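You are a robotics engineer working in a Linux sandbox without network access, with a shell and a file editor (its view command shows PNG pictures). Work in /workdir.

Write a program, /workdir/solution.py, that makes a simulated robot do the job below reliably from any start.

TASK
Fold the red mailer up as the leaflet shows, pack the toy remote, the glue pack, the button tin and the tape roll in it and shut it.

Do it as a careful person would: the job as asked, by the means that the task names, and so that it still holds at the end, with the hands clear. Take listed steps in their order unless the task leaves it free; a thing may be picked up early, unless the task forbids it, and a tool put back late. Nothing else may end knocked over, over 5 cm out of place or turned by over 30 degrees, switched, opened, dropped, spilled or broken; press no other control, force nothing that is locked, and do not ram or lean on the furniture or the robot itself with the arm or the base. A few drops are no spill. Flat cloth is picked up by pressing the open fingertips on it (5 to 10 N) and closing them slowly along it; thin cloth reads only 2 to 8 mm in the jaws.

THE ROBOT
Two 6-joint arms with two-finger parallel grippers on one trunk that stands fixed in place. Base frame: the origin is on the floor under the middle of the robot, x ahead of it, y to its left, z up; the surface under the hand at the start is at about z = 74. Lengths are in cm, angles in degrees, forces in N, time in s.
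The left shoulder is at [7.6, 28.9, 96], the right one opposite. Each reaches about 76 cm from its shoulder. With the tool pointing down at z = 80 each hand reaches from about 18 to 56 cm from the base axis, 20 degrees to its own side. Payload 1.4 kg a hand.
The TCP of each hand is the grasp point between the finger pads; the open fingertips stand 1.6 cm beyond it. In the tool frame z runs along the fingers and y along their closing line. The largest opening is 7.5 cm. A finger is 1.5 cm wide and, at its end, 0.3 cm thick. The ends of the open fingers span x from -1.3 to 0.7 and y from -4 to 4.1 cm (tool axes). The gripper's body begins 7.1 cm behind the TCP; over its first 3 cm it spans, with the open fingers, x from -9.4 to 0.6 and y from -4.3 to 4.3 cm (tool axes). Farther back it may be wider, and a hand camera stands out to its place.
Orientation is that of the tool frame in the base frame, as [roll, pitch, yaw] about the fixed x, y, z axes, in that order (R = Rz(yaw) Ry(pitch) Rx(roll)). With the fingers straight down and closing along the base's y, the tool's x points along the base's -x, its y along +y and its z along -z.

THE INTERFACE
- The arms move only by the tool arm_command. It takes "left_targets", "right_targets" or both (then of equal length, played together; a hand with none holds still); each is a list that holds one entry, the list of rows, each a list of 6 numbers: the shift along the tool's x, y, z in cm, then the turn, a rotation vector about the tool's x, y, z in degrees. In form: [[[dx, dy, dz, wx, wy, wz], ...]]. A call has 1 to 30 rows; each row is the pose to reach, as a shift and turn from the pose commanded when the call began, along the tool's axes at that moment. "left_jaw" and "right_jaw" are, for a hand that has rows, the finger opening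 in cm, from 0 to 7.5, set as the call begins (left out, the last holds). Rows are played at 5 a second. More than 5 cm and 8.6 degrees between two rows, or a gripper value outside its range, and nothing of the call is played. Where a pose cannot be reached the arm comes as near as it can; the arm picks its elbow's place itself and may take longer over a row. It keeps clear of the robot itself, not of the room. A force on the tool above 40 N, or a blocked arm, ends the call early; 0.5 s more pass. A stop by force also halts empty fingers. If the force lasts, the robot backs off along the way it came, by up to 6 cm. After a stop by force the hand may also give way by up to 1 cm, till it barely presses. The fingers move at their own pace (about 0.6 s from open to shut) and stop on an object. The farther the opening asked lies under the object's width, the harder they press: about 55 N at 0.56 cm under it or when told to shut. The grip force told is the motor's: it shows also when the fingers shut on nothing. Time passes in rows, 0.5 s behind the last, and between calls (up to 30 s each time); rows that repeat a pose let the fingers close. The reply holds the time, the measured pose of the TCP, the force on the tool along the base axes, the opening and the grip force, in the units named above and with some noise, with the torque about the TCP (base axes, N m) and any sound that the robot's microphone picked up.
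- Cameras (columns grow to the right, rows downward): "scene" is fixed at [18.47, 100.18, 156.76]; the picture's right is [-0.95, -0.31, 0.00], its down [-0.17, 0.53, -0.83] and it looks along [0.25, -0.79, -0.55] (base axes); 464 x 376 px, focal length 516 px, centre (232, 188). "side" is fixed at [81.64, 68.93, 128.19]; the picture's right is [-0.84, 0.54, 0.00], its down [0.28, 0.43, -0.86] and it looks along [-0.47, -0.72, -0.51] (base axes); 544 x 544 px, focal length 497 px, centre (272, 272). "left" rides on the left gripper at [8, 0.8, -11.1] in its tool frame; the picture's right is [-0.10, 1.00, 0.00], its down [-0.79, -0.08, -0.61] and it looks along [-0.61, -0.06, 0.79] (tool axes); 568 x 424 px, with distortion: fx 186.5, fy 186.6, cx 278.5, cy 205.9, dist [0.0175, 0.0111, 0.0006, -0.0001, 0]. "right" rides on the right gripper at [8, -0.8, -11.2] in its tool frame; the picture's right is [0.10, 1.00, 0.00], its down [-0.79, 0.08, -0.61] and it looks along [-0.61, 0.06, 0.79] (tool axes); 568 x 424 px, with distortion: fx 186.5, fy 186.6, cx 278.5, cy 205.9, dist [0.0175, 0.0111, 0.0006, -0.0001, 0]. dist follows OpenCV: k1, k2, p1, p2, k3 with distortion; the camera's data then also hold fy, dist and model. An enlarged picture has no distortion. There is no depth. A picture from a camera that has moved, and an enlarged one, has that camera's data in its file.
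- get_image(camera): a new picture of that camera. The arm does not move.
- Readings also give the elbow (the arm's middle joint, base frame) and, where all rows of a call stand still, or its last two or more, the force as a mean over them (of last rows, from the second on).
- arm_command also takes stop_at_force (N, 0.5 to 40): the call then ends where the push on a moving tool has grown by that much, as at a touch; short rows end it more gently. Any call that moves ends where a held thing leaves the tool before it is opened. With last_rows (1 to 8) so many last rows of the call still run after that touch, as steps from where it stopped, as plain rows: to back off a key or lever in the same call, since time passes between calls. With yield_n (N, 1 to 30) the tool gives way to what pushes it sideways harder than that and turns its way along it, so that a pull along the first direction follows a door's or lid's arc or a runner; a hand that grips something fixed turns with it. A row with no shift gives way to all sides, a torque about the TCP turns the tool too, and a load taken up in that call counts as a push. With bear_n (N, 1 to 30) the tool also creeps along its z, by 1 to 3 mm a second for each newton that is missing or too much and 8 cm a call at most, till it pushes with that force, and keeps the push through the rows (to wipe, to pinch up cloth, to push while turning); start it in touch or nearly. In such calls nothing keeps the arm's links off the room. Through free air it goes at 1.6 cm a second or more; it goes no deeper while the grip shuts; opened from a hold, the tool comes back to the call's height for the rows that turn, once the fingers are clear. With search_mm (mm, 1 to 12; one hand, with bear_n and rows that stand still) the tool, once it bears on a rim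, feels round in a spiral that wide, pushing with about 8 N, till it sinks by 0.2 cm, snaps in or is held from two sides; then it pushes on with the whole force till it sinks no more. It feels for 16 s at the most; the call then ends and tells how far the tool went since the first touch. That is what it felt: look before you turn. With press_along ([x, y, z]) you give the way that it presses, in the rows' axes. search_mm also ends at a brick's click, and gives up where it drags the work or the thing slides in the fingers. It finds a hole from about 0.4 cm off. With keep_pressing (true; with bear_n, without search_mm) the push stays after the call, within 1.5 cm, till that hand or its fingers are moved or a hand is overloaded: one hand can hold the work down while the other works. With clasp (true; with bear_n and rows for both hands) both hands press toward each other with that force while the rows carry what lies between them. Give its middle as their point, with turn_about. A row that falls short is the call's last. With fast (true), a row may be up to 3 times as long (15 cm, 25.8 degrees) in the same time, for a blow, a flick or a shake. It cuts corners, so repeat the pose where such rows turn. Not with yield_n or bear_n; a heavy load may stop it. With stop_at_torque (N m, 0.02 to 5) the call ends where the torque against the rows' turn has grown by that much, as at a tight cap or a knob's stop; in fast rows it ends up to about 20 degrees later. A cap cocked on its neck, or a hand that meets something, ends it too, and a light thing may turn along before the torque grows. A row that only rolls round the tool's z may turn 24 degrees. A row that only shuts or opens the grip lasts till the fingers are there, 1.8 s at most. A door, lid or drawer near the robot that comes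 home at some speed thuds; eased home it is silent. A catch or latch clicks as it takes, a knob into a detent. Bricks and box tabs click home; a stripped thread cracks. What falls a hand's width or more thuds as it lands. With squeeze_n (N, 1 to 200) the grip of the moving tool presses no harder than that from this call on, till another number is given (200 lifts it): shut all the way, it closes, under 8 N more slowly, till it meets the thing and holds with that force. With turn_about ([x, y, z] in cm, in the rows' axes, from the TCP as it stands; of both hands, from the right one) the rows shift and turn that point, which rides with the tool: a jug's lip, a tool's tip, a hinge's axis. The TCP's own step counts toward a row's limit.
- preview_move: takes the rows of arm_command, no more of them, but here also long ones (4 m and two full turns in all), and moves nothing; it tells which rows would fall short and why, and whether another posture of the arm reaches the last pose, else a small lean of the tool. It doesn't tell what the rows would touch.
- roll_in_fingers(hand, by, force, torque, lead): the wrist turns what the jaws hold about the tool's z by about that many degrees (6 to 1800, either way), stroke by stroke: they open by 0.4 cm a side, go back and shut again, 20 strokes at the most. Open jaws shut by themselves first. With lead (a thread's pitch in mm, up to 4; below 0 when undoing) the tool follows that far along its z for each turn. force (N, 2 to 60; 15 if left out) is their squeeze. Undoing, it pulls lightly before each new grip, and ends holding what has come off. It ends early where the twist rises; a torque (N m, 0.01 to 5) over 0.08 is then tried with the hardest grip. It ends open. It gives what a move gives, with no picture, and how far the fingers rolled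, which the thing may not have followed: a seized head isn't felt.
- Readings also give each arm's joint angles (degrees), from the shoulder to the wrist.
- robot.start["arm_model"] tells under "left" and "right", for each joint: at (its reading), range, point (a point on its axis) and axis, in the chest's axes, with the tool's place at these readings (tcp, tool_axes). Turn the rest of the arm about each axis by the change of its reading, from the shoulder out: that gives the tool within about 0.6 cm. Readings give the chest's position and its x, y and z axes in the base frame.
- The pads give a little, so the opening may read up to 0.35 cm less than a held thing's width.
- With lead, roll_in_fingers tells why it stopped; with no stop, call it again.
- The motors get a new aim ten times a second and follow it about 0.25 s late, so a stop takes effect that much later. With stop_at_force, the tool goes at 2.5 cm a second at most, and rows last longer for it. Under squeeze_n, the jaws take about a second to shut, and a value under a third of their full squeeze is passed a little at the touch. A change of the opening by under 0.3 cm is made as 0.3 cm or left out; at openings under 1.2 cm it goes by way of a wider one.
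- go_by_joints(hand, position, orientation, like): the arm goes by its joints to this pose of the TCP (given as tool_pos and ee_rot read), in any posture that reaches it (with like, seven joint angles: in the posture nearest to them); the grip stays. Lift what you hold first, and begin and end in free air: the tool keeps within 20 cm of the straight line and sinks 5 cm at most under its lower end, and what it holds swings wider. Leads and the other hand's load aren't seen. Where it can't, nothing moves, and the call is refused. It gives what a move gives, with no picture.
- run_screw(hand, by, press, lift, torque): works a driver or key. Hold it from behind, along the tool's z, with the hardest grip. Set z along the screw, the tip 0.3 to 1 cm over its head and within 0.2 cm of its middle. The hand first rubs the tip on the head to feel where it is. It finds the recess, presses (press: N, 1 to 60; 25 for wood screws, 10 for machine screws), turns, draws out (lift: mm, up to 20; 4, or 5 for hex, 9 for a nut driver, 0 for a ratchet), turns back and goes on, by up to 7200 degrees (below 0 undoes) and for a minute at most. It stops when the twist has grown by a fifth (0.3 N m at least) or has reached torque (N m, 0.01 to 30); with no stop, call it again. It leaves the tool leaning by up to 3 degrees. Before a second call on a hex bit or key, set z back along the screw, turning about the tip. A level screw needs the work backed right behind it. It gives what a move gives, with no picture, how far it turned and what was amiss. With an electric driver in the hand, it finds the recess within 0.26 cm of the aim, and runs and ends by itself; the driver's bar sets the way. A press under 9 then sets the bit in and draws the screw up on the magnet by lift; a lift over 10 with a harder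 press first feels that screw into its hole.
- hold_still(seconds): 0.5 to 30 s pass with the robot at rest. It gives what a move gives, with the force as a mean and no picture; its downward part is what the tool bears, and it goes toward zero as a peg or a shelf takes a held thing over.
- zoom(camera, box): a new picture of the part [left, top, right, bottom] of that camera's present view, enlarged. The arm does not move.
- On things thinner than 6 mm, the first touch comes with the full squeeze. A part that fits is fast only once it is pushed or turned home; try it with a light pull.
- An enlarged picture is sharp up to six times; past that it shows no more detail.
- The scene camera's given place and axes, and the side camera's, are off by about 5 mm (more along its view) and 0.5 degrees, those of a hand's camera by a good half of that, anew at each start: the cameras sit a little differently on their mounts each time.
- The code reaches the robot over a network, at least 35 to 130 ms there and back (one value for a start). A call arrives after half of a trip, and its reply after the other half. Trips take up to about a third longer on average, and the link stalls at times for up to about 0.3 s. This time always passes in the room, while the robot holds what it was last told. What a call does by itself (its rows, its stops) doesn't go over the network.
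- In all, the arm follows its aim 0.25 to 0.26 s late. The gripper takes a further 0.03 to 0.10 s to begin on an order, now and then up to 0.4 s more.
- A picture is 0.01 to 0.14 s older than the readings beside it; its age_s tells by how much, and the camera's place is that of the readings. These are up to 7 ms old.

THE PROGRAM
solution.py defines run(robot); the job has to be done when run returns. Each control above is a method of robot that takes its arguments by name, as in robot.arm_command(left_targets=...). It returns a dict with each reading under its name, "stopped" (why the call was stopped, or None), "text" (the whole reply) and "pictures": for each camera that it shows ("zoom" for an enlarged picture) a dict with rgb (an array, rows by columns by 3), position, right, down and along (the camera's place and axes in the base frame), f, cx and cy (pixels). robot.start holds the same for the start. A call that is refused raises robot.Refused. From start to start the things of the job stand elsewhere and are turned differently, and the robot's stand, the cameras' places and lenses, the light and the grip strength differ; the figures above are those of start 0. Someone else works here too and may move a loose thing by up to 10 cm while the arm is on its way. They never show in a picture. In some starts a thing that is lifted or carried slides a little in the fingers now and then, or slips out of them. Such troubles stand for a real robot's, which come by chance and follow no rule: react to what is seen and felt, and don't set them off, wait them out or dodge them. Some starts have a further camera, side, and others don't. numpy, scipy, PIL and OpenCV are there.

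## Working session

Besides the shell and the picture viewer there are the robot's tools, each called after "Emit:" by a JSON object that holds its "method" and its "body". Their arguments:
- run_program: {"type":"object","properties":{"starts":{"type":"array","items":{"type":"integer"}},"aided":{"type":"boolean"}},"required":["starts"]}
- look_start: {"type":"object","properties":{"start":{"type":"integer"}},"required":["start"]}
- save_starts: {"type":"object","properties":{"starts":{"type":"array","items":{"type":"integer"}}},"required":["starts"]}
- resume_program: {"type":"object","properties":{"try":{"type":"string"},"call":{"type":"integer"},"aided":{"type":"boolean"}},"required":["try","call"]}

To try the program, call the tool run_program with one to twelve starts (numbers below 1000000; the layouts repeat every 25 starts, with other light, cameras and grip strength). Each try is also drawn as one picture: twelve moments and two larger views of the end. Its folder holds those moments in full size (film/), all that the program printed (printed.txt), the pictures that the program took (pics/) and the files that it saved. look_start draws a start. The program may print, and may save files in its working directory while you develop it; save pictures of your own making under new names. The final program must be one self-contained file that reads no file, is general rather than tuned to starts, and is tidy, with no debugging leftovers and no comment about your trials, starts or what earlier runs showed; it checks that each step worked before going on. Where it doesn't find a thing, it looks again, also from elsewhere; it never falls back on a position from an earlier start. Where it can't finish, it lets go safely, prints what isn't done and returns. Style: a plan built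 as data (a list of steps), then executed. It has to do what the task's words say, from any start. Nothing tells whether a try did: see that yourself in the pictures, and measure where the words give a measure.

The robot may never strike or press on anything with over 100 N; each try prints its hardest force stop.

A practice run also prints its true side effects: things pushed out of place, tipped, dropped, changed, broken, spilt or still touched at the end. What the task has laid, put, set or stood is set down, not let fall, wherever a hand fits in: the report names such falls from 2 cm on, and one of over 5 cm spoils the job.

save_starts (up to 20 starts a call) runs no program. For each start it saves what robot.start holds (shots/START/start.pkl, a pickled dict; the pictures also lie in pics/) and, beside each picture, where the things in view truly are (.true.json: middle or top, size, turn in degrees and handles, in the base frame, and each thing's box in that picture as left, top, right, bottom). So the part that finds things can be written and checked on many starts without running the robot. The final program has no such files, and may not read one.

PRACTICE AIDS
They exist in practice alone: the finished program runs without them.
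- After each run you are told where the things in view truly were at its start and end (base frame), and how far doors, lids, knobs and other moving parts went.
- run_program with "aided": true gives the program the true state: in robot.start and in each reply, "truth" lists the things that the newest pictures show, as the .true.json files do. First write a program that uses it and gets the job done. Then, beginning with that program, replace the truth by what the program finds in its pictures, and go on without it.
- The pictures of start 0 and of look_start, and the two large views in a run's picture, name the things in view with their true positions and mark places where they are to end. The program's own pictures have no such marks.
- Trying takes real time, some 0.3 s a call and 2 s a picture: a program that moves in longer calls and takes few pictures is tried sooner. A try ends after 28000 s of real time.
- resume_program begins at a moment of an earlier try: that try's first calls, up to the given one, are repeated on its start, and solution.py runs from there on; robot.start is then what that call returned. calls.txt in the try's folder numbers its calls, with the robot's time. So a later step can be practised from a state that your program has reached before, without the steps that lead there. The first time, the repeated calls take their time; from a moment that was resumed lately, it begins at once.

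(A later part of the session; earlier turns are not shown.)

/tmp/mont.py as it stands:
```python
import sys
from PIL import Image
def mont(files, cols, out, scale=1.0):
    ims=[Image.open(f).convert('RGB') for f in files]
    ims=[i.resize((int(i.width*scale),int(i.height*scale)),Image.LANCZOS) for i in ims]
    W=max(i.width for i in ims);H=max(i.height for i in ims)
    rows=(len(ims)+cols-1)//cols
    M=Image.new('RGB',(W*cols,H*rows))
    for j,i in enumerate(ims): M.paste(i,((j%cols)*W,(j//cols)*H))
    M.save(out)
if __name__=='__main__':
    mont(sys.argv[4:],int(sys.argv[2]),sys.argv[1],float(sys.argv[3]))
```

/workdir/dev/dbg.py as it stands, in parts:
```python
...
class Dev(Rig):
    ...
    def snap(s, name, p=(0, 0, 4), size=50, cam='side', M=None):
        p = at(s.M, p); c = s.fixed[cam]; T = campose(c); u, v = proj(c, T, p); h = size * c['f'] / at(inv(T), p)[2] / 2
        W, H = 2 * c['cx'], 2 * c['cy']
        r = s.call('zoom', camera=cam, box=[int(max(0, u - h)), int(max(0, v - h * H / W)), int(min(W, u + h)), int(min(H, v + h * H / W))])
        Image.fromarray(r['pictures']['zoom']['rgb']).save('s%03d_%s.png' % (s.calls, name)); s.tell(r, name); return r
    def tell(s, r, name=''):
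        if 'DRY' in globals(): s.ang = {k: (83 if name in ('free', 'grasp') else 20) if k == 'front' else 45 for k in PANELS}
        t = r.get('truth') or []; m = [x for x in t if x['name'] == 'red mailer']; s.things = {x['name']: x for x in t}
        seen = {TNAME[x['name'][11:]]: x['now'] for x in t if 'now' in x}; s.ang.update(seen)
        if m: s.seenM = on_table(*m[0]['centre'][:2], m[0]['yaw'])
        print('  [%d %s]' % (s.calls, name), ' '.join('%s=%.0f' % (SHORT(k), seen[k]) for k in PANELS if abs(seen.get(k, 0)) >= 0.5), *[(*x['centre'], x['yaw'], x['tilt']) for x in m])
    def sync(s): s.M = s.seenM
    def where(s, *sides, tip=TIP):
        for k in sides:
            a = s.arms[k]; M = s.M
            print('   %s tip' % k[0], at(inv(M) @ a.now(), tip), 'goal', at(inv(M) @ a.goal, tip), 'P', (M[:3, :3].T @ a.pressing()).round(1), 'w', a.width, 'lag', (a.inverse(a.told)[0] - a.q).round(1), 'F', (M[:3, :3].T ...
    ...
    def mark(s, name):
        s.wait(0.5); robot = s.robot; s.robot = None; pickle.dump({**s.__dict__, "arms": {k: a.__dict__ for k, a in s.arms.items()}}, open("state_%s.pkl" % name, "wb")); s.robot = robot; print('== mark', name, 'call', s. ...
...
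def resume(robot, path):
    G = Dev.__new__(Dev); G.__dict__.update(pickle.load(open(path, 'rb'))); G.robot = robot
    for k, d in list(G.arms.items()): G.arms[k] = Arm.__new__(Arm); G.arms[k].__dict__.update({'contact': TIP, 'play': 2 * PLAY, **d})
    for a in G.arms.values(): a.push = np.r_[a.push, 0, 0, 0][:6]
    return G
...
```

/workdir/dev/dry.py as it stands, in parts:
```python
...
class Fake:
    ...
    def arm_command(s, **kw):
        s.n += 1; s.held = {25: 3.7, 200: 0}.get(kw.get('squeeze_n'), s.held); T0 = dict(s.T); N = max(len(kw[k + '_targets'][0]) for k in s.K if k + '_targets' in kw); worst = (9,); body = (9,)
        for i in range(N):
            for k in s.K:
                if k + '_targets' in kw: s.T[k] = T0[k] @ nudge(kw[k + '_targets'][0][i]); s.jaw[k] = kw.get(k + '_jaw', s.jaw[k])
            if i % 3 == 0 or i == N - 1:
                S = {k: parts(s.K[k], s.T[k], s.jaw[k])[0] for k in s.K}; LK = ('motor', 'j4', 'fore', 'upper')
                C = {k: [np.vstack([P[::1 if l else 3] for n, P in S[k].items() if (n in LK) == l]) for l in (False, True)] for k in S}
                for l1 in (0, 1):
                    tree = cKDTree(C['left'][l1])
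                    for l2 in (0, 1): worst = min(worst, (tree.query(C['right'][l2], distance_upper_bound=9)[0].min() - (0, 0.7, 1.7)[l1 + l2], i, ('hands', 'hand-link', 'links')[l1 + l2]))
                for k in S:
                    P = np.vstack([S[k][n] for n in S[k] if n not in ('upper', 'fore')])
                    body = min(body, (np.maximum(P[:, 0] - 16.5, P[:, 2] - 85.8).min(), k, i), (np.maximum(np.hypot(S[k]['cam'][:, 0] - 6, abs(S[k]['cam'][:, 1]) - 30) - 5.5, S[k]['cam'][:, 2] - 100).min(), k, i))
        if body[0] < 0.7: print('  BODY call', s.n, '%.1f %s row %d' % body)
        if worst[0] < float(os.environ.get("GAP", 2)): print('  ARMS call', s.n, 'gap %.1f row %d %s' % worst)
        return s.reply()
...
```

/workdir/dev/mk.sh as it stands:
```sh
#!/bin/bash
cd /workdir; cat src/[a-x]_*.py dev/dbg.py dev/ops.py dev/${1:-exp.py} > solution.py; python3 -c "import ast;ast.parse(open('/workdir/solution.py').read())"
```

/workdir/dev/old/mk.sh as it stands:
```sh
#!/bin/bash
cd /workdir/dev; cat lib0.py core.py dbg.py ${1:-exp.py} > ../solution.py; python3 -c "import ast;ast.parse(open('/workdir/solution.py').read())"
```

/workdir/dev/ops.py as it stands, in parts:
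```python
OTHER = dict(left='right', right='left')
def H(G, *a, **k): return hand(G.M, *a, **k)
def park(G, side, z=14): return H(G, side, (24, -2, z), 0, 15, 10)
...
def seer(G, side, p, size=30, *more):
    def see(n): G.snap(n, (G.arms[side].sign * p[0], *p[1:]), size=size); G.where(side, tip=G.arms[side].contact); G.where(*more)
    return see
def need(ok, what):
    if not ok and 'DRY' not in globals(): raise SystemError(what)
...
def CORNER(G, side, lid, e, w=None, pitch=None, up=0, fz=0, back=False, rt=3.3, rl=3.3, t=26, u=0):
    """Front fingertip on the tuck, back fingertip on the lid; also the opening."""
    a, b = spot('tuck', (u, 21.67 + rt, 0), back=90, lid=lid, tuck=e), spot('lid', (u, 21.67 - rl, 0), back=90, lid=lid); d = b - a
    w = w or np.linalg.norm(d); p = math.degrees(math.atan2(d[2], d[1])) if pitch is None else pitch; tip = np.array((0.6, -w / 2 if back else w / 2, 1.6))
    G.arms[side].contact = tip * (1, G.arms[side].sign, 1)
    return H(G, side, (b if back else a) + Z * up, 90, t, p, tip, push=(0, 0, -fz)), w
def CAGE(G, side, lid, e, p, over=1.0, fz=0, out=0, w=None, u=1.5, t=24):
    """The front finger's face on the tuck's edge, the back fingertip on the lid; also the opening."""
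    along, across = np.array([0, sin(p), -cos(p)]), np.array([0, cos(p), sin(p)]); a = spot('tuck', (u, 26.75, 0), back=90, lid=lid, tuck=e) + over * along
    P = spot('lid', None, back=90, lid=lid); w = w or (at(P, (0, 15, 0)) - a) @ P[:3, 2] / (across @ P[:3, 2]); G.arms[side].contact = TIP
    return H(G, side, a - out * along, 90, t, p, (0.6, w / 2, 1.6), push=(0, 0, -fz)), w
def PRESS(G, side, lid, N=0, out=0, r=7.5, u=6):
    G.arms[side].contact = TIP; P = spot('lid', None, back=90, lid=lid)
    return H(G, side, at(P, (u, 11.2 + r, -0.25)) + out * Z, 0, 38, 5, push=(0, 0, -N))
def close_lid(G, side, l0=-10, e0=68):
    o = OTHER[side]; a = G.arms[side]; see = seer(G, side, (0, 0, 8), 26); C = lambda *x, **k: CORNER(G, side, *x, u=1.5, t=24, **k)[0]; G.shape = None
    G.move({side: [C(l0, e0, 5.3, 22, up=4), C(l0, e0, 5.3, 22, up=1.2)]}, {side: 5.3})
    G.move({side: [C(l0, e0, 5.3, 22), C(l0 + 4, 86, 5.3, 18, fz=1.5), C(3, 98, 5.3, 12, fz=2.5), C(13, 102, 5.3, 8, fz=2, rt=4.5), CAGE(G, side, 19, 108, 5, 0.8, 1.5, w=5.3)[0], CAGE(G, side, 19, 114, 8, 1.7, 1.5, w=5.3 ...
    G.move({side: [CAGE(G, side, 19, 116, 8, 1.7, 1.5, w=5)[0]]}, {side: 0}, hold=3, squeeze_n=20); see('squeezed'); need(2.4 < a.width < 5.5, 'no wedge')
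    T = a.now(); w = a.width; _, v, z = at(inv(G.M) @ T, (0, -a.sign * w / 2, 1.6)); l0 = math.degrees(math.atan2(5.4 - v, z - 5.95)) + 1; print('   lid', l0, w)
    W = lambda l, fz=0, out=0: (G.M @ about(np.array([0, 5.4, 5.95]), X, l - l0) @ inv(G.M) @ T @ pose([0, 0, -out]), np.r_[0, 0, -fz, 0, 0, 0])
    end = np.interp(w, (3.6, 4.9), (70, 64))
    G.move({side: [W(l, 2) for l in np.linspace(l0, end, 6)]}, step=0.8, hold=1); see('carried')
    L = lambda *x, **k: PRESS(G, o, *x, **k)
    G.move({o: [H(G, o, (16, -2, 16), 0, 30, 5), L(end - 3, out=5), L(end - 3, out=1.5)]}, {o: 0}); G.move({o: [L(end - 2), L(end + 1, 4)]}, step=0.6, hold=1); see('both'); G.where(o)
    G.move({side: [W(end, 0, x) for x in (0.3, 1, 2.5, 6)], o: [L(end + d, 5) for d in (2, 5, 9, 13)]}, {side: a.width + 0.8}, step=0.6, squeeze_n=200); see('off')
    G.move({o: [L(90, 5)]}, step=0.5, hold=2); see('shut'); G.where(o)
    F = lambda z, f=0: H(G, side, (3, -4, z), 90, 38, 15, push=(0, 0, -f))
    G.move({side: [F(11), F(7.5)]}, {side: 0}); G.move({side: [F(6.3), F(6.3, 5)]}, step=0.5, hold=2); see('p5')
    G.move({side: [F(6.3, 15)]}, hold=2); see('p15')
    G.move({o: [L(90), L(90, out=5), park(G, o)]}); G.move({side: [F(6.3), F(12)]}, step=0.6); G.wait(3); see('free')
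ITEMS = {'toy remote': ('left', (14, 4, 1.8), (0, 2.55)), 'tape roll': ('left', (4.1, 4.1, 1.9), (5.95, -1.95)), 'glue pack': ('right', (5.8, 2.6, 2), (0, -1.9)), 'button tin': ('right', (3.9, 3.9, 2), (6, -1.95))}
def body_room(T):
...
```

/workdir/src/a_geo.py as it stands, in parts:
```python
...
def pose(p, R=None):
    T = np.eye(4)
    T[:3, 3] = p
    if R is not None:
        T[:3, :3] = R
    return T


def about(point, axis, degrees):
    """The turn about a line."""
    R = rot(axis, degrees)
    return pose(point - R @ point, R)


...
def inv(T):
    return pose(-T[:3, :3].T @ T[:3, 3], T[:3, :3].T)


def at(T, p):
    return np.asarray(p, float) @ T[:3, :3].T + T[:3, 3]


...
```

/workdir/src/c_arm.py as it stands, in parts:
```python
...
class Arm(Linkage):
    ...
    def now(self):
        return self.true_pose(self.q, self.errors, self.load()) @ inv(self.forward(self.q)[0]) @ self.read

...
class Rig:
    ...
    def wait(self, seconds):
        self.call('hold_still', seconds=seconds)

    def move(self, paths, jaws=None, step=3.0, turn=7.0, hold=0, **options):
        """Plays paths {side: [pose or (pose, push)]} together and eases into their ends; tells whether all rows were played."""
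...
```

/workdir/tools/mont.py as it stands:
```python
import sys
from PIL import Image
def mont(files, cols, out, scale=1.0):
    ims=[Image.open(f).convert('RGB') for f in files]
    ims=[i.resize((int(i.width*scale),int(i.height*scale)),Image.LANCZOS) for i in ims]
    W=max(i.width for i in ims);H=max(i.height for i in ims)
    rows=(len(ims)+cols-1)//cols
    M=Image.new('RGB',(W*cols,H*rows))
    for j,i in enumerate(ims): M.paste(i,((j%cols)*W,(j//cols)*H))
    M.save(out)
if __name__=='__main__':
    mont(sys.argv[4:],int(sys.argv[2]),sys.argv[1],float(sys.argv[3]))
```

```bash
cd /workdir; cat dev/calfit.py dev/calmodel.py dev/rect.py dev/lib0.py dev/top.py dev/base.py; ls shots/9 shots/9/pics
```

```text
from rect import *
from scipy.optimize import least_squares
import sys
HALF=[(0,-10.1),(0.55,-10.25),(0.92,-10.6),(1.06,-11.15),(10.48,-11.15),(10.48,-11.0),(12.9,-10.8),(15.35,-9.4),(15.35,-5.95),(15.05,-5.55),None,(15.3,-5.5),(16.6,-5.5),(16.6,-5.13),(22.7,-4.8),(22.7,-3.9),None,(22.7,-1.6),(22.7,1.6),None,(22.7,3.9),(22.7,4.8),(16.6,5.13),(16.6,5.5),(15.3,5.5),None,(15.05,5.55),(15.35,5.95),(15.35,9.4),(12.9,10.8),(10.48,11.0),None,(10.6,11.5),(11.6,12.1),(12.6,13.05),(13.6,14.35),(14.5,15.8),(14.5,19.2),(9.68,20.85),(9.68,21.6),(9.2,21.6),(9.2,24.7),(8.95,25.7),(8.2,26.48),(7.2,26.75),(0,26.75)]
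def samples(step=0.5):
    P=[];N=[];I=[]
    for i,(a,b) in enumerate(zip(HALF,HALF[1:])):
        if a is None or b is None: continue
        a=np.array(a);b=np.array(b);L=np.linalg.norm(b-a)
        if L<0.9: continue
        n=max(1,int((L-0.4)/step)); d=(b-a)/L
        for t in (np.arange(n)+.5)/n:
            p=a+d*(0.2+t*(L-0.4))
            for s in (1,-1): P.append([s*p[0],p[1],0.3]);N.append([s*d[1],-d[0],0]);I.append(i)
    return np.array(P),np.array(N),np.array(I)
def redness(rgb):
    f=rgb.astype(np.float32); return f[...,0]-1.5*f[...,1]+0.5*f[...,2]
def redmask(rgb):
    f=cv2.GaussianBlur(rgb,(0,0),1).astype(np.float32); return redness(f)>0.33*f[...,0]+3
def delta(x): return pose(x[:3],cv2.Rodrigues(np.radians(x[3:6]))[0])
def edges(c,T,P,N,rng,red,rel):
    a=proj(c,T,P); tg=proj(c,T,P+0.05*np.cross([0,0,1],N))-a; tg/=np.linalg.norm(tg,axis=1,keepdims=True)
    n=np.stack([tg[:,1],-tg[:,0]],1); n*=np.sign(np.sum(n*(proj(c,T,P+0.05*N)-a),1))[:,None]
    s=np.arange(-rng-4,rng+4.01,0.5); px=(a[:,None]+s[None,:,None]*n[:,None]-0.5).astype(np.float32)
    v=cv2.remap(red,px[...,0],px[...,1],cv2.INTER_LINEAR,borderValue=np.nan); w=cv2.remap(rel,px[...,0],px[...,1],cv2.INTER_LINEAR,borderValue=np.nan)
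    g=v[:,6:-10]-v[:,10:-6]; ins=w[:,2:-14]; out=w[:,14:-2]; ss=s[8:-8]
    sc=np.nan_to_num(g*((ins>0.35)&(out<0.3)))*np.exp(-0.5*(ss/rng)**2)
    k=np.clip(sc.argmax(1),1,len(ss)-2); i=np.arange(len(P)); ok=(sc[i,k]>8)&(at(inv(T),P)[:,2]>2)
    d=np.nan_to_num(0.5*(g[i,k-1]-g[i,k+1])/np.minimum(g[i,k-1]-2*g[i,k]+g[i,k+1],-1e-3)).clip(-1,1)
    return ok,a+(ss[k]+0.5*d)[:,None]*n,n
def fit(c,M,tool):
    P,N,I=samples(); P=at(M,P); N=N@M[:3,:3].T
    f=cv2.GaussianBlur(c['rgb'].astype(np.float32),(0,0),0.7); red=redness(f); rel=red/(f[...,0]+10)
    C=inv(tool)@campose(c); x=np.zeros(6)
    mask=redmask(c['rgb']); edge=cv2.Canny(mask.astype(np.uint8)*255,50,150)>0; D=cv2.distanceTransform((~edge).astype(np.uint8),cv2.DIST_L2,3)
    best=1e9
    for rx in np.arange(-6,6.1,2):
        for ry in np.arange(-6,6.1,2):
            for rz in (-4,0,4):
                y=np.array([0,0,0,rx,ry,rz]); a=proj(c,tool@delta(y)@C,P[::2]).clip(-5,1000).astype(np.float32)
                e=np.minimum(cv2.remap(D,a[:,None,0],a[:,None,1],cv2.INTER_LINEAR,borderValue=6),8).mean()
                if e<best: best,x=e,y
    for rng in (14,10,7,5,3,3):
        ok,e,n=edges(c,tool@delta(x)@C,P,N,rng,red,rel)
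        res=lambda x: np.r_[np.sum((proj(c,tool@delta(x)@C,P[ok])-e[ok])*n[ok],1),x[:3]*rng/6,x[3:]*rng/40]
        x=least_squares(res,x,loss='cauchy',f_scale=rng/6).x
    r=res(x)[:-6]
    return tool@delta(x),tool@delta(x)@C,ok,r,I
if __name__=='__main__':
    d=pickle.load(open(sys.argv[1]+'/cal.pkl','rb'))
    th={t['name']:t for t in d['start']['truth']}
    a=np.array(th['red mailer right inner wall']['centre'])-th['red mailer left inner wall']['centre'] if 'red mailer left inner wall' in th and 'red mailer right inner wall' in th else None
    yaw=np.degrees(np.arctan2(a[1],a[0])) if a is not None else th['red mailer']['yaw']
    M=pose([*th['red mailer']['centre'][:2],74.0],rot([0,0,1],yaw)); out=[]; ims=[]; RES={}
    for L in d['log']:
        s=L['side']; c=L['r']['pictures'][s]; rd=read_pose(L['ra'],s)
        C0=inv(read_pose(d['start'],s))@campose(d['start']['pictures'][s]); tool=campose(c)@inv(C0)
        T,C,ok,r,I=fit(c,M,tool); q=np.array(L['ra'][s+'_joint angles'])[[0,1,3,4,5,6]]
        print(s[0],q,'cmd',tool[:3,3]-L['cmd'][:3,3],'true',T[:3,3]-tool[:3,3],rotvec(T[:3,:3]@tool[:3,:3].T),(np.abs(r)<1).sum(),'%.2f'%np.median(np.abs(r)))
        out.append(dict(side=s,q=q,tool=tool,T=T,cmd=L['cmd'],n=(np.abs(r)<1).sum(),F=L['ra'][s+'_force']))
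        P,N,_=samples(); im=c['rgb'].copy()
        for p,o in zip(proj(c,C,at(M,P)),ok): cv2.circle(im,(int(np.clip(p[0],-9,999)),int(np.clip(p[1],-9,999))),1,(0,255,0) if o else (0,0,255),-1)
        ims.append(im)
        sc=np.linalg.norm(proj(c,C,at(M,P+0.05*N))-proj(c,C,at(M,P)),axis=1)[ok]/0.05
        for i,rr,k in zip(I[ok],r,sc):
            if abs(rr)<2: RES.setdefault(i,[]).append(-rr/k)
    print({int(i):round(float(np.median(v)),2) for i,v in sorted(RES.items())})
    pickle.dump(dict(out=out,start=d['start']),open(sys.argv[1]+'/calfit.pkl','wb'))
    Image.fromarray(np.vstack([np.hstack(ims[i:i+9:3]) for i in (0,22)])).save('/tmp/a.png')
from calfit import *
d=pickle.load(open(sys.argv[1]+'/calfit.pkl','rb'))
for side in ('right','left'):
    K=Kin(d['start'],side); D=[o for o in d['out'] if o['side']==side and o['n']>=111]
    def lev(q):
        F,p,a=K.fk(q); m=[(0.5*(p[1]+p[2]),1.2,1),(0.5*(p[2]+p[3]),0.9,2),(p[4],0.8,3),(at(F,[-4.4,0,-9]),0.7,5)]
        return np.array([sum(w*9.8*np.cross(c-p[j],[0,0,-1])@a[j]/100 for c,w,l in m if l>=j) for j in range(6)])
    print('fk vs read',np.abs([K.fk(o['q'])[0][:3,3]-o['tool'][:3,3] for o in D]).max(0))
    for name,mask in (('off',[1]*6+[0]*6+[0]*6+[0]*6),('off+mount',[1]*6+[0]*6+[1]*6+[0]*6),('off+flex+mount',[1]*6+[1]*6+[1]*6+[0]*6),('all',[1]*24)):
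        mask=np.array(mask)
        def pred(x,o):
            x=x*mask; q=o['q']; T=K.fk(q+x[:6]+x[6:12]*lev(q))[0]@inv(K.fk(q)[0])@o['tool']
            return pose([42,0,74])@delta(x[18:24])@pose([-42,0,-74])@T@delta(x[12:18])
        def res(x,pr=1):
            r=[]
            for o in D:
                T=pred(x,o); r.append(np.r_[T[:3,3]-o['T'][:3,3],0.25*rotvec(T[:3,:3]@o['T'][:3,:3].T)])
            return np.r_[np.ravel(r),x*0.02]
        s=least_squares(res,np.zeros(24),loss='soft_l1',f_scale=0.1); r=res(s.x)[:-24].reshape(-1,6); r[:,3:]*=4
        print(side,name,'rms',r.std(0),'\n   off',s.x[:6],'flex',s.x[6:12],'mount',s.x[12:18],'base',s.x[18:])
    print('torque',lev(D[0]['q']))
    for o in D[:0]: print(o['q'],K.ik(o['cmd'],o['q'])[0]-o['q'])
    print('joint lag', np.abs([K.ik(o['cmd'],o['q'])[0]-o['q'] for o in D]).mean(0), np.mean([K.ik(o['cmd'],o['q'])[0]-o['q'] for o in D],0))
    pickle.dump(s.x,open(sys.argv[1]+'/x_%s.pkl'%side,'wb'))
from lib0 import *
import json
def load(path):
    c=json.load(open(path+'.json')); c['rgb']=np.array(Image.open(path+'.png').convert('RGB')); return c
def campose(c):
    u,_,v=np.linalg.svd(np.column_stack([c['right'],c['down'],c['along']])); return pose(c['position'],u@v)
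def proj(c,T,P):
    q=at(inv(T),P); x=q[...,0]/q[...,2]; y=q[...,1]/q[...,2]
    if 'dist' in c:
        k1,k2,p1,p2,k3=c['dist']; r=x*x+y*y; g=1+k1*r+k2*r*r+k3*r**3
        x,y=x*g+2*p1*x*y+p2*(r+2*x*x),y*g+p1*(r+2*y*y)+2*p2*x*y
    return np.stack([c['cx']+c['f']*x,c['cy']+c.get('fy',c['f'])*y],-1)
def rectify(c,T,M,u0,u1,v0,v1,s,z=0.3):
    U,V=np.meshgrid(np.arange(u0,u1,s),np.arange(v1,v0,-s))
    px=proj(c,T,at(M,np.stack([U,V,0*U+z],-1))).astype(np.float32)-0.5
    return cv2.remap(c['rgb'],px[...,0],px[...,1],cv2.INTER_CUBIC)
def grid(im,u0,u1,v0,v1,s,step=2):
    im=im.copy()
    for u in np.arange(np.ceil(u0/step)*step,u1,step):
        for v in np.arange(np.ceil(v0/step)*step,v1,step):
            cv2.drawMarker(im,(int(round((u-u0)/s)),int(round((v1-v)/s))),(0,255,255),cv2.MARKER_CROSS,5,1)
        cv2.putText(im,'%d'%u,(int((u-u0)/s)-5,12),0,0.4,(0,0,0),1)
    for v in np.arange(np.ceil(v0/step)*step,v1,step): cv2.putText(im,'%d'%v,(0,int((v1-v)/s)+4),0,0.4,(0,0,0),1)
    return im
if __name__=='__main__':
    M=pose([39.1,-5.5,74.0],rot([0,0,1],-83.7))
    c=load('../runs/003_start1/pics/006_zoom'); T=campose(c)
    # refine the camera by a few hand-picked pairs later
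    b=(-26,26,-14,29,0.04)
    Image.fromarray(grid(rectify(c,T,M,*b),*b)).save('/tmp/a.png')
import numpy as np, cv2, pickle, math
from scipy.spatial.transform import Rotation as Rot
from PIL import Image
np.set_printoptions(precision=2, suppress=True, linewidth=200)

def unit(v):
    v = np.asarray(v, float); return v / np.linalg.norm(v)
def rot(axis, deg):
    return Rot.from_rotvec(unit(axis) * math.radians(deg)).as_matrix()
def pose(p, R=np.eye(3)):
    T = np.eye(4); T[:3, :3] = R; T[:3, 3] = p; return T
def inv(T):
    return pose(-T[:3, :3].T @ T[:3, 3], T[:3, :3].T)
def at(T, p):
    return np.asarray(p, float) @ T[:3, :3].T + T[:3, 3]
def rotvec(R):
    return np.degrees(Rot.from_matrix(R).as_rotvec())
def aim(z, x):
    z = unit(z); x = unit(np.asarray(x, float) - z * np.dot(z, x))
    return np.column_stack([x, np.cross(z, x), z])
def read_pose(r, side):
    return pose(r[side + '_tool_pos'], Rot.from_euler('xyz', r[side + '_ee_rot'], degrees=True).as_matrix())
def blend(A, B, s):
    return pose(A[:3, 3] + s * (B[:3, 3] - A[:3, 3]), A[:3, :3] @ Rot.from_rotvec(s * Rot.from_matrix(A[:3, :3].T @ B[:3, :3]).as_rotvec()).as_matrix())
def gap(A, B):
    return np.linalg.norm(A[:3, 3] - B[:3, 3]), np.linalg.norm(rotvec(A[:3, :3].T @ B[:3, :3]))
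DOWN = np.diag([-1., 1., -1.])

class Kin:
    def __init__(self, start, side):
        m = start['arm_model'][side]; k = [0, 1, 3, 4, 5, 6]
        c = np.array(start['chest position'])
        self.q0 = np.array(m['at'])[k]; self.range = np.array(m['range'])[k]
        self.point = np.array(m['point'])[k] + c
        self.axis = np.array([unit(m['axis'][i]) for i in k])
        u, _, v = np.linalg.svd(np.array(m['tool_axes']).T)
        self.tool = pose(np.array(m['tcp']) + c, u @ v)
    def fk(self, q):
        T = np.eye(4); pts = []; axs = []
        for a, p, d in zip(self.axis, self.point, np.radians(q - self.q0)):
            pts.append(at(T, p)); axs.append(T[:3, :3] @ a)
            R = cv2.Rodrigues(a * d)[0]
            T = T @ pose(p - R @ p, R)
        return T @ self.tool, np.array(pts), np.array(axs)
    def ik(self, T, q, it=40):
        q = np.array(q, float)
        for _ in range(it):
            F, pts, axs = self.fk(q)
            e = np.r_[T[:3, 3] - F[:3, 3], 15 * cv2.Rodrigues(T[:3, :3] @ F[:3, :3].T)[0].ravel()]
            if np.abs(e).max() < 0.02: break
            J = np.vstack([np.cross(axs, F[:3, 3] - pts).T, 15 * axs.T])
            d = np.degrees(np.linalg.solve(J.T @ J + 0.5 * np.eye(6), J.T @ e))
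            q = np.clip(q + d * min(1, 25 / (np.abs(d).max() + 1e-9)), self.range[:, 0], self.range[:, 1])
        return q, float(np.linalg.norm(e))
from rect import *
ims=[]
for s in range(25):
    d=pickle.load(open(f'../shots/{s}/start.pkl','rb')); c=d['pictures']['scene']
    M=pose([0,0,74],rot([0,0,1],-90)); b=(-60,60,12,92,0.32)
    im=rectify(c,campose(c),M,*b,z=0.1)
    for x in (20,40,60,80):
        y=int((92-x)/0.32); cv2.line(im,(0,y),(374,y),(0,255,255),1); cv2.putText(im,str(x),(0,y-2),0,0.35,(0,0,0),1)
    for u in (-25,0,25): cv2.line(im,(int((u+60)/0.32),0),(int((u+60)/0.32),250),(0,255,255),1)
    cv2.putText(im,str(s),(330,20),0,0.7,(255,0,255),2); ims.append(im)
Image.fromarray(np.vstack([np.hstack(ims[i:i+5]) for i in range(0,25,5)])).save('/tmp/a.png')
import sys, pickle, json, glob, os
for _f in sorted(glob.glob('/workdir/src/[a-x]_*.py')): exec(compile(open(_f).read(), _f, 'exec'))
np.set_printoptions(precision=2, suppress=True, linewidth=200)
def shot(n):
    s = pickle.load(open(f'/workdir/shots/{n}/start.pkl', 'rb')); th = {}
    for f in glob.glob(f'/workdir/shots/{n}/pics/*.true.json'):
        for t in json.load(open(f))['things']: th[t['name']] = t
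    s['truth'] = list(th.values()); return s
shots/9:
pics
start.pkl

shots/9/pics:
000_left.json
000_left.png
000_left.true.json
000_right.json
000_right.png
000_right.true.json
000_scene.json
000_scene.png
000_scene.true.json
000_side.json
000_side.png
000_side.true.json
```

```bash
cd /workdir; python3 tools/mont.py /tmp/a.png 3 0.8 runs/066_start9/s31*.png; diff <(sed -n '/^def close_lid/,/^ITEMS/p' runs/066_start9/solution.py) <(sed -n '/^def close_lid/,/^ITEMS/p' dev/ops.py)
```

```text
4,5c4,5
<     G.move({side: [C(l0, e0, 5.3, 22), C(l0 + 4, 86, 5.3, 18, fz=1.5), C(3, 98, 5.3, 12, fz=2.5), C(13, 102, 5.3, 8, fz=2, rt=4.5), CAGE(G, side, 21, 108, 5, 0.8, 2, w=5.3)[0]]}, step=0.7); see('caged')
<     G.move({side: [CAGE(G, side, 22, 112, 3, 0.6, 1.5, w=5)[0]]}, {side: 0}, hold=4, squeeze_n=25); see('squeezed'); need(2.4 < a.width < 5.5, 'no wedge')
---
>     G.move({side: [C(l0, e0, 5.3, 22), C(l0 + 4, 86, 5.3, 18, fz=1.5), C(3, 98, 5.3, 12, fz=2.5), C(13, 102, 5.3, 8, fz=2, rt=4.5), CAGE(G, side, 19, 108, 5, 0.8, 1.5, w=5.3)[0], CAGE(G, side, 19, 114, 8, 1.7, 1.5, w=5.3)[0]]}, step=0.7); see('caged')
>     G.move({side: [CAGE(G, side, 19, 116, 8, 1.7, 1.5, w=5)[0]]}, {side: 0}, hold=3, squeeze_n=20); see('squeezed'); need(2.4 < a.width < 5.5, 'no wedge')
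9c9
<     G.move({side: [W(l, 2) for l in np.linspace(l0, end, 6)]}, step=0.8, hold=1); see('carried'); need(a.width > w - 0.8, 'no wedge')
---
>     G.move({side: [W(l, 2) for l in np.linspace(l0, end, 6)]}, step=0.8, hold=1); see('carried')
```

View /tmp/a.png

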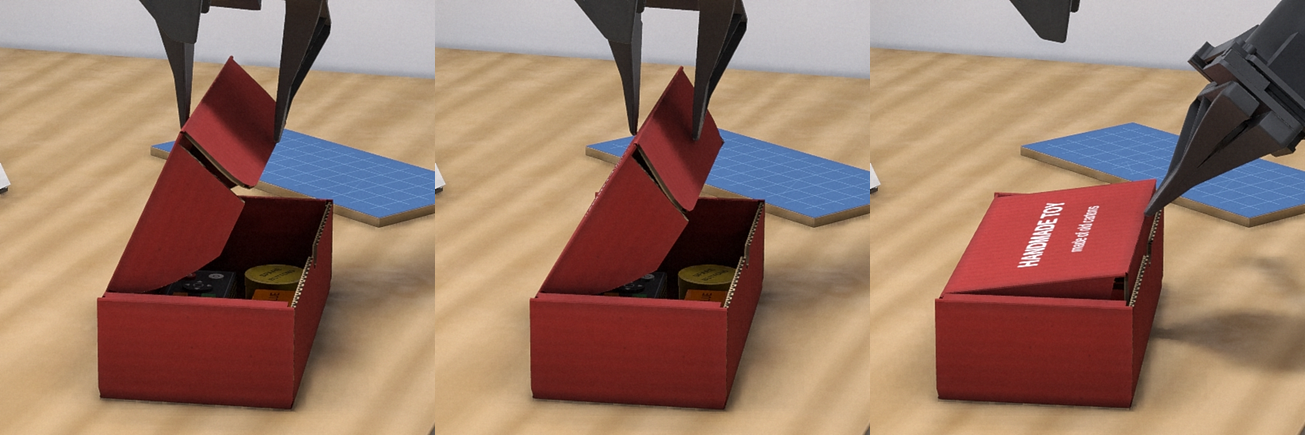

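```bash
cd /workdir; cat > dev/exp.py <<'EOF'
def run(robot):
    G = resume(robot, '/workdir/runs/062_start9/state_ready.pkl'); G.M = G.seenM; G.move({'left': [park(G, 'left', 24)]})
    side, l0, e0 = 'right', -10, 68
    o = OTHER[side]; a = G.arms[side]; see = seer(G, side, (0, 0, 6), 24); C = lambda *x, **k: CORNER(G, side, *x, u=1.5, t=24, **k)[0]; G.shape = None
    G.move({side: [C(l0, e0, 5.3, 22, up=4), C(l0, e0, 5.3, 22, up=1.2)]}, {side: 5.3})
    G.move({side: [C(l0, e0, 5.3, 22), C(l0 + 4, 86, 5.3, 18, fz=1.5), C(3, 98, 5.3, 12, fz=2.5), C(13, 102, 5.3, 8, fz=2, rt=4.5), CAGE(G, side, 21, 108, 5, 0.8, 2, w=5.3)[0]]}, step=0.7); see('caged')
    G.move({side: [CAGE(G, side, 22, 112, 3, 0.6, 1.5, w=5)[0]]}, {side: 0}, hold=4, squeeze_n=25); see('squeezed'); need(2.4 < a.width < 5.5, 'no wedge')
    T = a.now(); w = a.width; _, v, z = at(inv(G.M) @ T, (0, -a.sign * w / 2, 1.6)); l0 = math.degrees(math.atan2(5.4 - v, z - 5.95)) + 1; print('   lid', l0, w)
    W = lambda l, fz=0, out=0: (G.M @ about(np.array([0, 5.4, 5.95]), X, l - l0) @ inv(G.M) @ T @ pose([0, 0, -out]), np.r_[0, 0, -fz, 0, 0, 0])
    end = np.interp(w, (3.6, 4.9), (70, 64))
    G.move({side: [W(l, 2) for l in np.linspace(l0, end, 6)]}, step=0.8, hold=1); see('carried'); G.sync(); need(G.ang['tuck'] > 90 and G.ang['lid'] > 66, 'not in')
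    F = lambda z, f=0, v=-4.3: H(G, side, (1, v, z), 90, 24, 42, push=(0, 0, -f))
    G.move({side: [F(7.2, 2), F(6.4, 3), F(6.3, 5)]}, step=0.5, hold=2, squeeze_n=200); see('p5')
    G.move({side: [F(6.3, 12)]}, hold=2); see('p12')
    G.move({side: [F(6.3, 22)]}, hold=2); see('p22'); G.mark('pressed')
    G.move({side: [F(6.3, 2), F(7)]}, step=0.5); see('up1')
    G.move({side: [F(9)]}, step=0.5); see('up2')
    G.move({side: [F(14)]}); G.wait(10); see('free')
EOF
bash dev/mk.sh
```

```text
(no output)
```

Emit:
{"method": "resume_program", "body": {"try": "062_start9", "call": 310, "aided": true}}

```text
start 9: the program ran to its end; ended at 584 s after 23 calls; force stops 0; side effects: none; picture: runs/068_start9/film.png
truly, at the start (base frame, cm): red mailer middle [42.2, 4.6, 74.1], turned -92.0 degrees; toy remote middle [46.3, 36.3, 75.7], turned -5.0 degrees; red mailer inside top [42.6, 4.6, 74.3], turned -92.0 degrees; glue pack middle [49.2, -38.2, 75.8], turned -130.0 degrees; button tin middle [39.8, -32.4, 75.8], turned -122.0 degrees; tape roll middle [33.4, 37.8, 75.7], turned 83.0 degrees; red mailer right front ear middle [33.6, -8.0, 74.1], turned to -0.0 degrees (shut 90.0, open 0.0); red mailer right wall top middle [41.7, -12.4, 74.1], turned to 0.0 degrees (shut 90.0, open 0.0); red mailer right outer wall middle [41.8, -9.2, 74.1], turned to -0.0 degrees (shut 90.0, open 0.0); red mailer right inner wall middle [41.5, -15.6, 74.1], turned to 0.0 degrees (shut 90.0, open 0.0); red mailer left front ear middle [34.5, 17.7, 74.1], turned to -0.0 degrees (shut 90.0, open 0.0); red mailer front wall middle [34.0, 4.9, 74.1], turned to -0.0 degrees (shut 90.0, open 0.0); red mailer right back ear middle [50.0, -8.6, 74.1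], turned to 0.0 degrees (shut 90.0, open 0.0); red mailer left outer wall middle [42.7, 18.3, 74.1], turned to -0.0 degrees (shut 90.0, open 0.0); red mailer left wall top middle [42.8, 21.6, 74.1], turned to 0.0 degrees (shut 90.0, open 0.0); red mailer left inner wall middle [42.9, 24.7, 74.1], turned to 0.0 degrees (shut 90.0, open 0.0)
truly, at the end (base frame, cm): red mailer middle [42.0, 3.6, 74.1], turned -78.0 degrees; toy remote middle [43.8, 3.9, 75.2], turned -77.0 degrees; red mailer inside top [42.4, 3.7, 74.3], turned -78.0 degrees; glue pack middle [39.0, 2.7, 75.3], turned -78.0 degrees; button tin middle [40.5, -3.2, 75.3], turned -107.0 degrees; tape roll middle [38.1, 9.0, 75.2], turned 79.0 degrees; red mailer lid middle [42.1, 3.6, 80.0], turned to 89.0 degrees (shut 90.0, open 0.0); red mailer tuck flap middle [37.0, 2.5, 77.5], turned to 90.6 degrees (shut 90.0, open 0.0); red mailer front wall middle [36.7, 2.5, 77.0], turned to 90.0 degrees (shut 90.0, open 0.0); red mailer right wall top middle [44.2, -6.7, 80.0], turned to 80.7 degrees (shut 90.0, open 0.0); red mailer right lid wing middle [43.9, -5.5, 77.9], turned to 100.0 degrees (shut 90.0, open 0.0); red mailer right front ear middle [41.2, -7.3, 76.9], turned to 89.5 degrees (shut 90.0, open 0.0); red mailer right inner wall middle [44.1, -6.3, 77.2], turned to 98.5 degrees (shut 90.0, open 0.0); red mailer left wall top middle [39.8, 13.9, 80.0], turned to 81.8 degrees (shut 90.0, open 0.0); red mailer right outer wall middle [44.2, -7.0, 77.1], turned to 89.6 degrees (shut 90.0, open 0.0); red mailer back wall middle [47.3, 4.7, 77.1], turned to 90.4 degrees (shut 90.0, open 0.0)
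truly, parts that move: red mailer right front ear turns from 90 (shut) to 0 (open) degrees: -0 at the start, -0 to 89.5 on the way, 89.5 at the end; red mailer right wall top turns from 90 (shut) to 0 (open) degrees: 0 at the start, 0 to 80.7 on the way, 80.7 at the end; red mailer right outer wall turns from 90 (shut) to 0 (open) degrees: -0 at the start, -0 to 89.6 on the way, 89.6 at the end; red mailer right inner wall turns from 90 (shut) to 0 (open) degrees: 0 at the start, 0 to 98.5 on the way, 98.5 at the end; red mailer left front ear turns from 90 (shut) to 0 (open) degrees: -0 at the start, -0 to 89.5 on the way, 89.5 at the end; red mailer front wall turns from 90 (shut) to 0 (open) degrees: -0 at the start, -0 to 90 on the way, 90 at the end; red mailer right back ear turns from 90 (shut) to 0 (open) degrees: 0 at the start, 0 to 0 on the way, 0 at the end; red mailer left outer wall turns from 90 (shut) to 0 (open) degrees: -0 at the start, -0 to 89.6 on the way, 89.6 at the end
  [314 caged] front=90 back=91 lid=23 tuck=110 LT=82 LW=102 RO=90 RT=81 RI=98 RW=100 (39.6, 2.7, 74.1, -81.0, 0)
   r tip [ 0.94 -0.32 12.36] goal [ 0.95  0.29 12.32] P [-0.   0.9 -2.2] w 5.33 lag [ 0.3  2.   1.  -1.3  0.2  0.3] F [1.1 0.  4.6]
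  [316 squeezed] front=90 back=91 lid=30 tuck=116 LT=82 LW=102 RO=90 RT=81 RI=98 RW=100 (39.6, 2.8, 74.1, -80.0, 0)
   r tip [ 1.05 -0.15 12.48] goal [ 0.95  0.23 12.01] P [-1.   1.3 -4.1] w 3.46 lag [-0.3  1.9  0.  -0.6 -0.1 -0.3] F [ 2.7 -6.1  3. ]
   lid 31.092977712132218 3.46
  !! call 317 stopped in row 13 (right hand): the held thing left the tool; the commanded pose is now the measured one
  [319 carried] front=90 back=91 lid=82 tuck=97 LFE=90 LW=102 RO=90 RT=81 RI=98 RW=100 (41.5, 3.3, 74.1, -79.0, 0)
   r tip [ 1.26 -3.4   7.09] goal [ 1.05 -3.02  7.55] P [ 0.3 -0.3 -0.9] w 0.0 lag [ 0.4  1.4  0.7  0.4  0.6 -0.2] F [0.1 0.1 3.7]
  [321 p5] front=90 back=91 lid=89 tuck=91 LFE=90 LW=102 RO=90 RT=81 RI=98 RW=100 (41.9, 3.6, 74.1, -78.0, 0)
   r tip [ 1.22 -5.    5.89] goal [ 1.  -4.3  6.3] P [-0.9  2.8 -6.9] w 0.0 lag [-0.5  2.7  0.9  3.  -1.2  0.4] F [-0.3 -2.7 10.1]
  [323 p12] front=90 back=91 lid=89 tuck=91 LFE=90 LW=102 RO=90 RT=81 RI=98 RW=100 (41.9, 3.6, 74.1, -78.0, 0)
   r tip [ 1.1  -4.87  6.05] goal [ 1.  -4.3  6.3] P [ -1.2   3.3 -14.8] w 0.0 lag [-0.5  4.5  2.3 11.2 -3.   2.2] F [-0.6 -2.4 14.5]
  [325 p22] front=90 back=91 lid=89 tuck=91 LFE=90 LW=102 RO=90 RT=81 RI=98 RW=100 (41.9, 3.6, 74.1, -78.0, 0)
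   r tip [ 1.2  -4.87  5.77] goal [ 1.  -4.3  6.3] P [ -0.1   1.  -22.4] w 0.0 lag [-0.5  6.9  4.5 21.2 -5.3  4.9] F [ 0.2 -3.9 22.9]
== mark pressed call 326
  [328 up1] front=90 back=90 lid=89 tuck=91 LFE=90 LW=102 RO=90 RT=81 RI=98 RW=100 (42.0, 3.6, 74.1, -78.0, 0)
   r tip [ 1.02 -4.37  7.03] goal [ 1.  -4.3  7. ] P [-0.1  0.2  0.5] w 0.0 lag [-0.3 -1.1 -0.8  0.1  0.7 -0.5] F [-1.1 -0.1 -4.2]
  [330 up2] front=90 back=90 lid=89 tuck=91 LT=82 LW=102 RO=90 RT=81 RI=98 RW=100 (42.0, 3.6, 74.1, -78.0, 0)
   r tip [ 0.89 -4.25  9.11] goal [ 1.  -4.3  9. ] P [ 0.   0.1 -0. ] w 0.0 lag [-0.3 -1.2 -0.8  0.9  0.7 -0.2] F [ 0.7 -0.8 -2.9]
  [333 free] front=90 back=90 lid=89 tuck=91 LT=82 LW=102 RO=90 RT=81 RI=98 RW=100 (42.0, 3.6, 74.1, -78.0, 0)
   r tip [ 0.93 -4.18 14.12] goal [ 1.  -4.3 14. ] P [ 0.2 -0.4  0.7] w 0.0 lag [-0.3 -1.2 -0.7  0.5  0.5 -0.2] F [-0.4 -0.4 -3.5]
```

```bash
cd /workdir; python3 tools/mont.py /tmp/a.png 3 0.8 runs/068_start9/s321*.png runs/068_start9/s325*.png runs/068_start9/s333*.png; tail -3 runs/068_start9/printed.txt | cut -c1-100; ls runs/068_start9
```

```text
   r tip [ 0.89 -4.25  9.11] goal [ 1.  -4.3  9. ] P [ 0.   0.1 -0. ] w 0.0 lag [-0.3 -1.2 -0.8  0.9
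  [333 free] front=90 back=90 lid=89 tuck=91 LT=82 LW=102 RO=90 RT=81 RI=98 RW=100 (42.0, 3.6, 74.1,
   r tip [ 0.93 -4.18 14.12] goal [ 1.  -4.3 14. ] P [ 0.2 -0.4  0.7] w 0.0 lag [-0.3 -1.2 -0.7  0.5
calls.txt
film
film.png
pics
printed.txt
s314_caged.png
s316_squeezed.png
s319_carried.png
s321_p5.png
s323_p12.png
s325_p22.png
s328_up1.png
s330_up2.png
s333_free.png
solution.py
state_pressed.pkl
```

View /tmp/a.png

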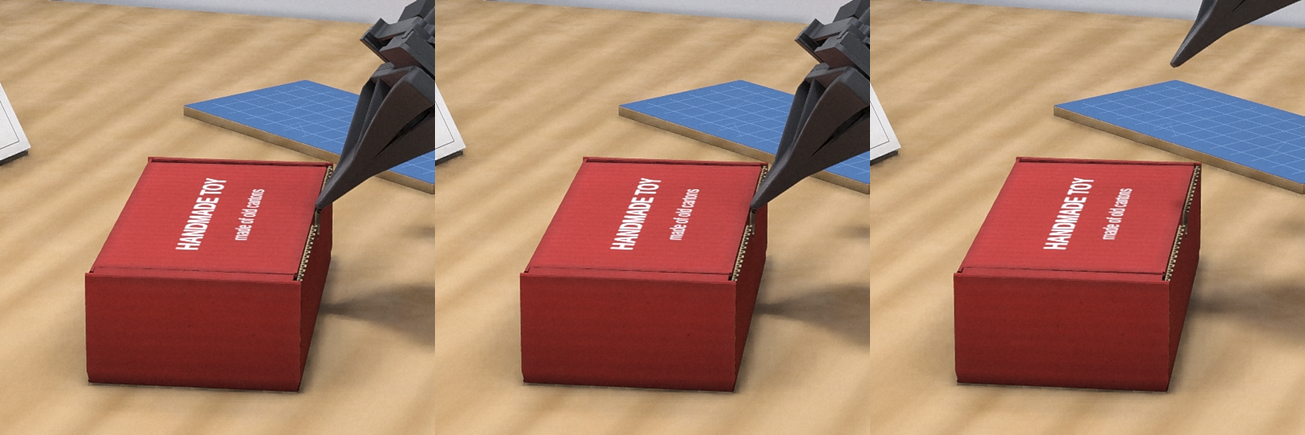

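```bash
cd /workdir; python3 - <<'EOF'
s=open('dev/ops.py').read()
i=s.index('def close_lid('); j=s.index('ITEMS = {')
new='''def cage(G, side, l0, e0):
    a = G.arms[side]; see = seer(G, side, (0, 0, 8), 26); C = lambda *x, **k: CORNER(G, side, *x, u=1.5, t=24, **k)[0]; G.shape = None
    k = np.interp(l0, (-10, 45), (0, 1)); lid = l0 + np.array([0, 4, 13, 23, 31]) * (1 - k) + np.array([0, 3, 4, 3, 2]) * k; p = np.array([22, 18, 12, 8, 5]) * (1 - k) + 31 * k
    G.move({side: [C(l0, e0, 5.3, p[0], up=4), C(l0, e0, 5.3, p[0], up=1.2)]}, {side: 5.3}, squeeze_n=200)
    G.move({side: [C(l0, e0, 5.3, p[0]), C(lid[1], 86, 5.3, p[1], fz=1.5), C(lid[2], 98, 5.3, p[2], fz=2.5), C(lid[3], 102, 5.3, p[3], fz=2, rt=4.5), CAGE(G, side, lid[4], 108, p[4], 0.8, 2, w=5.3)[0]]}, step=0.7); see('caged')
    return CAGE(G, side, lid[4] + 1, 112, p[4] - 2, 0.6, 1.5, w=5)[0]
def lid_at(G, side):
    a = G.arms[side]; _, v, z = at(inv(G.M) @ a.now(), (0, -a.sign * a.width / 2, 1.6)); return math.degrees(math.atan2(5.4 - v, z - 5.95)) + 1
def close_lid(G, side, l0=-10, e0=68, f=12, end=71, abort=False):
    o = OTHER[side]; a = G.arms[side]; see = seer(G, side, (0, 0, 8), 26); L = lambda *x, **k: PRESS(G, o, *x, **k)
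    G.move({o: [H(G, o, (16, -2, 18), 0, 30, 5), H(G, o, (10, -1, 14), 0, 38, 5)]}, {o: 0})
    G.move({side: [cage(G, side, l0, e0)]}, {side: 0}, hold=3, squeeze_n=f); G.where(side); need(2.4 < a.width < 5.2, 'no wedge')
    T = a.now(); l0 = lid_at(G, side); print('   lid', l0)
    W = lambda l, fz=0, out=0: (G.M @ about(np.array([0, 5.4, 5.95]), X, l - l0) @ inv(G.M) @ T @ pose([0, 0, -out]), np.r_[0, 0, -fz, 0, 0, 0])
    ls = np.linspace(l0, end, 4)[1:]
    G.move({side: [W(l, 2) for l in ls], o: [L(ls[0], out=3, u=9), L(ls[1], out=2, u=7), L(end - 2, out=0 + 3 * abort)]}, step=2.5, turn=7.5); see('carried'); G.where(o); print('   lid', lid_at(G, side))
    if abort:
        G.move({side: [W(l) for l in np.linspace(end, 30, 4)], o: [L(30, out=3, u=9), H(G, o, (10, -1, 14), 0, 38, 5)]}); G.move({side: [W(30, 0, 1), W(30, 0, 7)]}, {side: 6}, squeeze_n=200); G.wait(1); see('free'); return
    G.move({side: [W(end + 1, 0, x) for x in (0.3, 1, 2.5, 6)], o: [L(end + d, 4) for d in (2, 5, 9, 13)]}, {side: a.width + 0.5}, step=0.8, squeeze_n=200); see('off'); G.where(o)
    G.move({o: [L(90, 5), L(90, 12)], side: [H(G, side, (8, -8, 14), 90, 30, 30)]}, step=1.5, hold=2); see('shut'); G.where(o)
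    G.move({o: [L(90), L(90, out=5), park(G, o)], side: [park(G, side)]}); G.wait(3); see('free')
'''
open('dev/ops.py','w').write(s[:i]+new+s[j:])
EOF
cat > dev/exp.py <<'EOF'
def run(robot):
    G = resume(robot, '/workdir/runs/062_start9/state_ready.pkl'); G.M = G.seenM; G.move({'left': [park(G, 'left', 24)]})
    side = 'right'; a = G.arms[side]; see = seer(G, side, (0, 0, 8), 26)
    T = cage(G, side, -10, 68); G.move({side: [T]}, {side: 0}, hold=3, squeeze_n=12)
    for i in range(7): print('   w', a.width, 'lid %.0f' % lid_at(G, side)); G.wait(0.5)
    see('crept'); G.move({side: [T[0], T[0] @ pose([0, 0, -7])]}, {side: 6}, squeeze_n=200); G.wait(1); see('free'); G.sync()
    close_lid(G, side, G.ang.get('lid', 0), G.ang['tuck']); G.mark('shut'); G.wait(10); G.snap('end', size=30)
EOF
bash dev/mk.sh; sed -i 's/{25: 3.7, 200: 0}/{25: 3.7, 12: 4.0, 200: 0}/' dev/dry.py; sed -i "s/s.ang = {k: (83 if name in ('free', 'grasp') else 20) if k == 'front' else 45 for k in PANELS}/s.ang = {k: (83 if name in ('free', 'grasp') else 20) if k == 'front' else dict(lid=10, tuck=68).get(k, 45) for k in PANELS}/" dev/dbg.py; bash dev/mk.sh; GAP=3 python3 dev/dry.py 9 | grep -E "IK|ARMS|Error|BODY|TABLE|BOX|mark|lid "
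```

```text
   w 4.0 lid 35
   w 4.0 lid 35
   w 4.0 lid 35
   w 4.0 lid 35
   w 4.0 lid 35
   w 4.0 lid 35
   w 4.0 lid 35
   lid 47.03079238245242
   lid 87.0847119240856
== mark shut call 341
```

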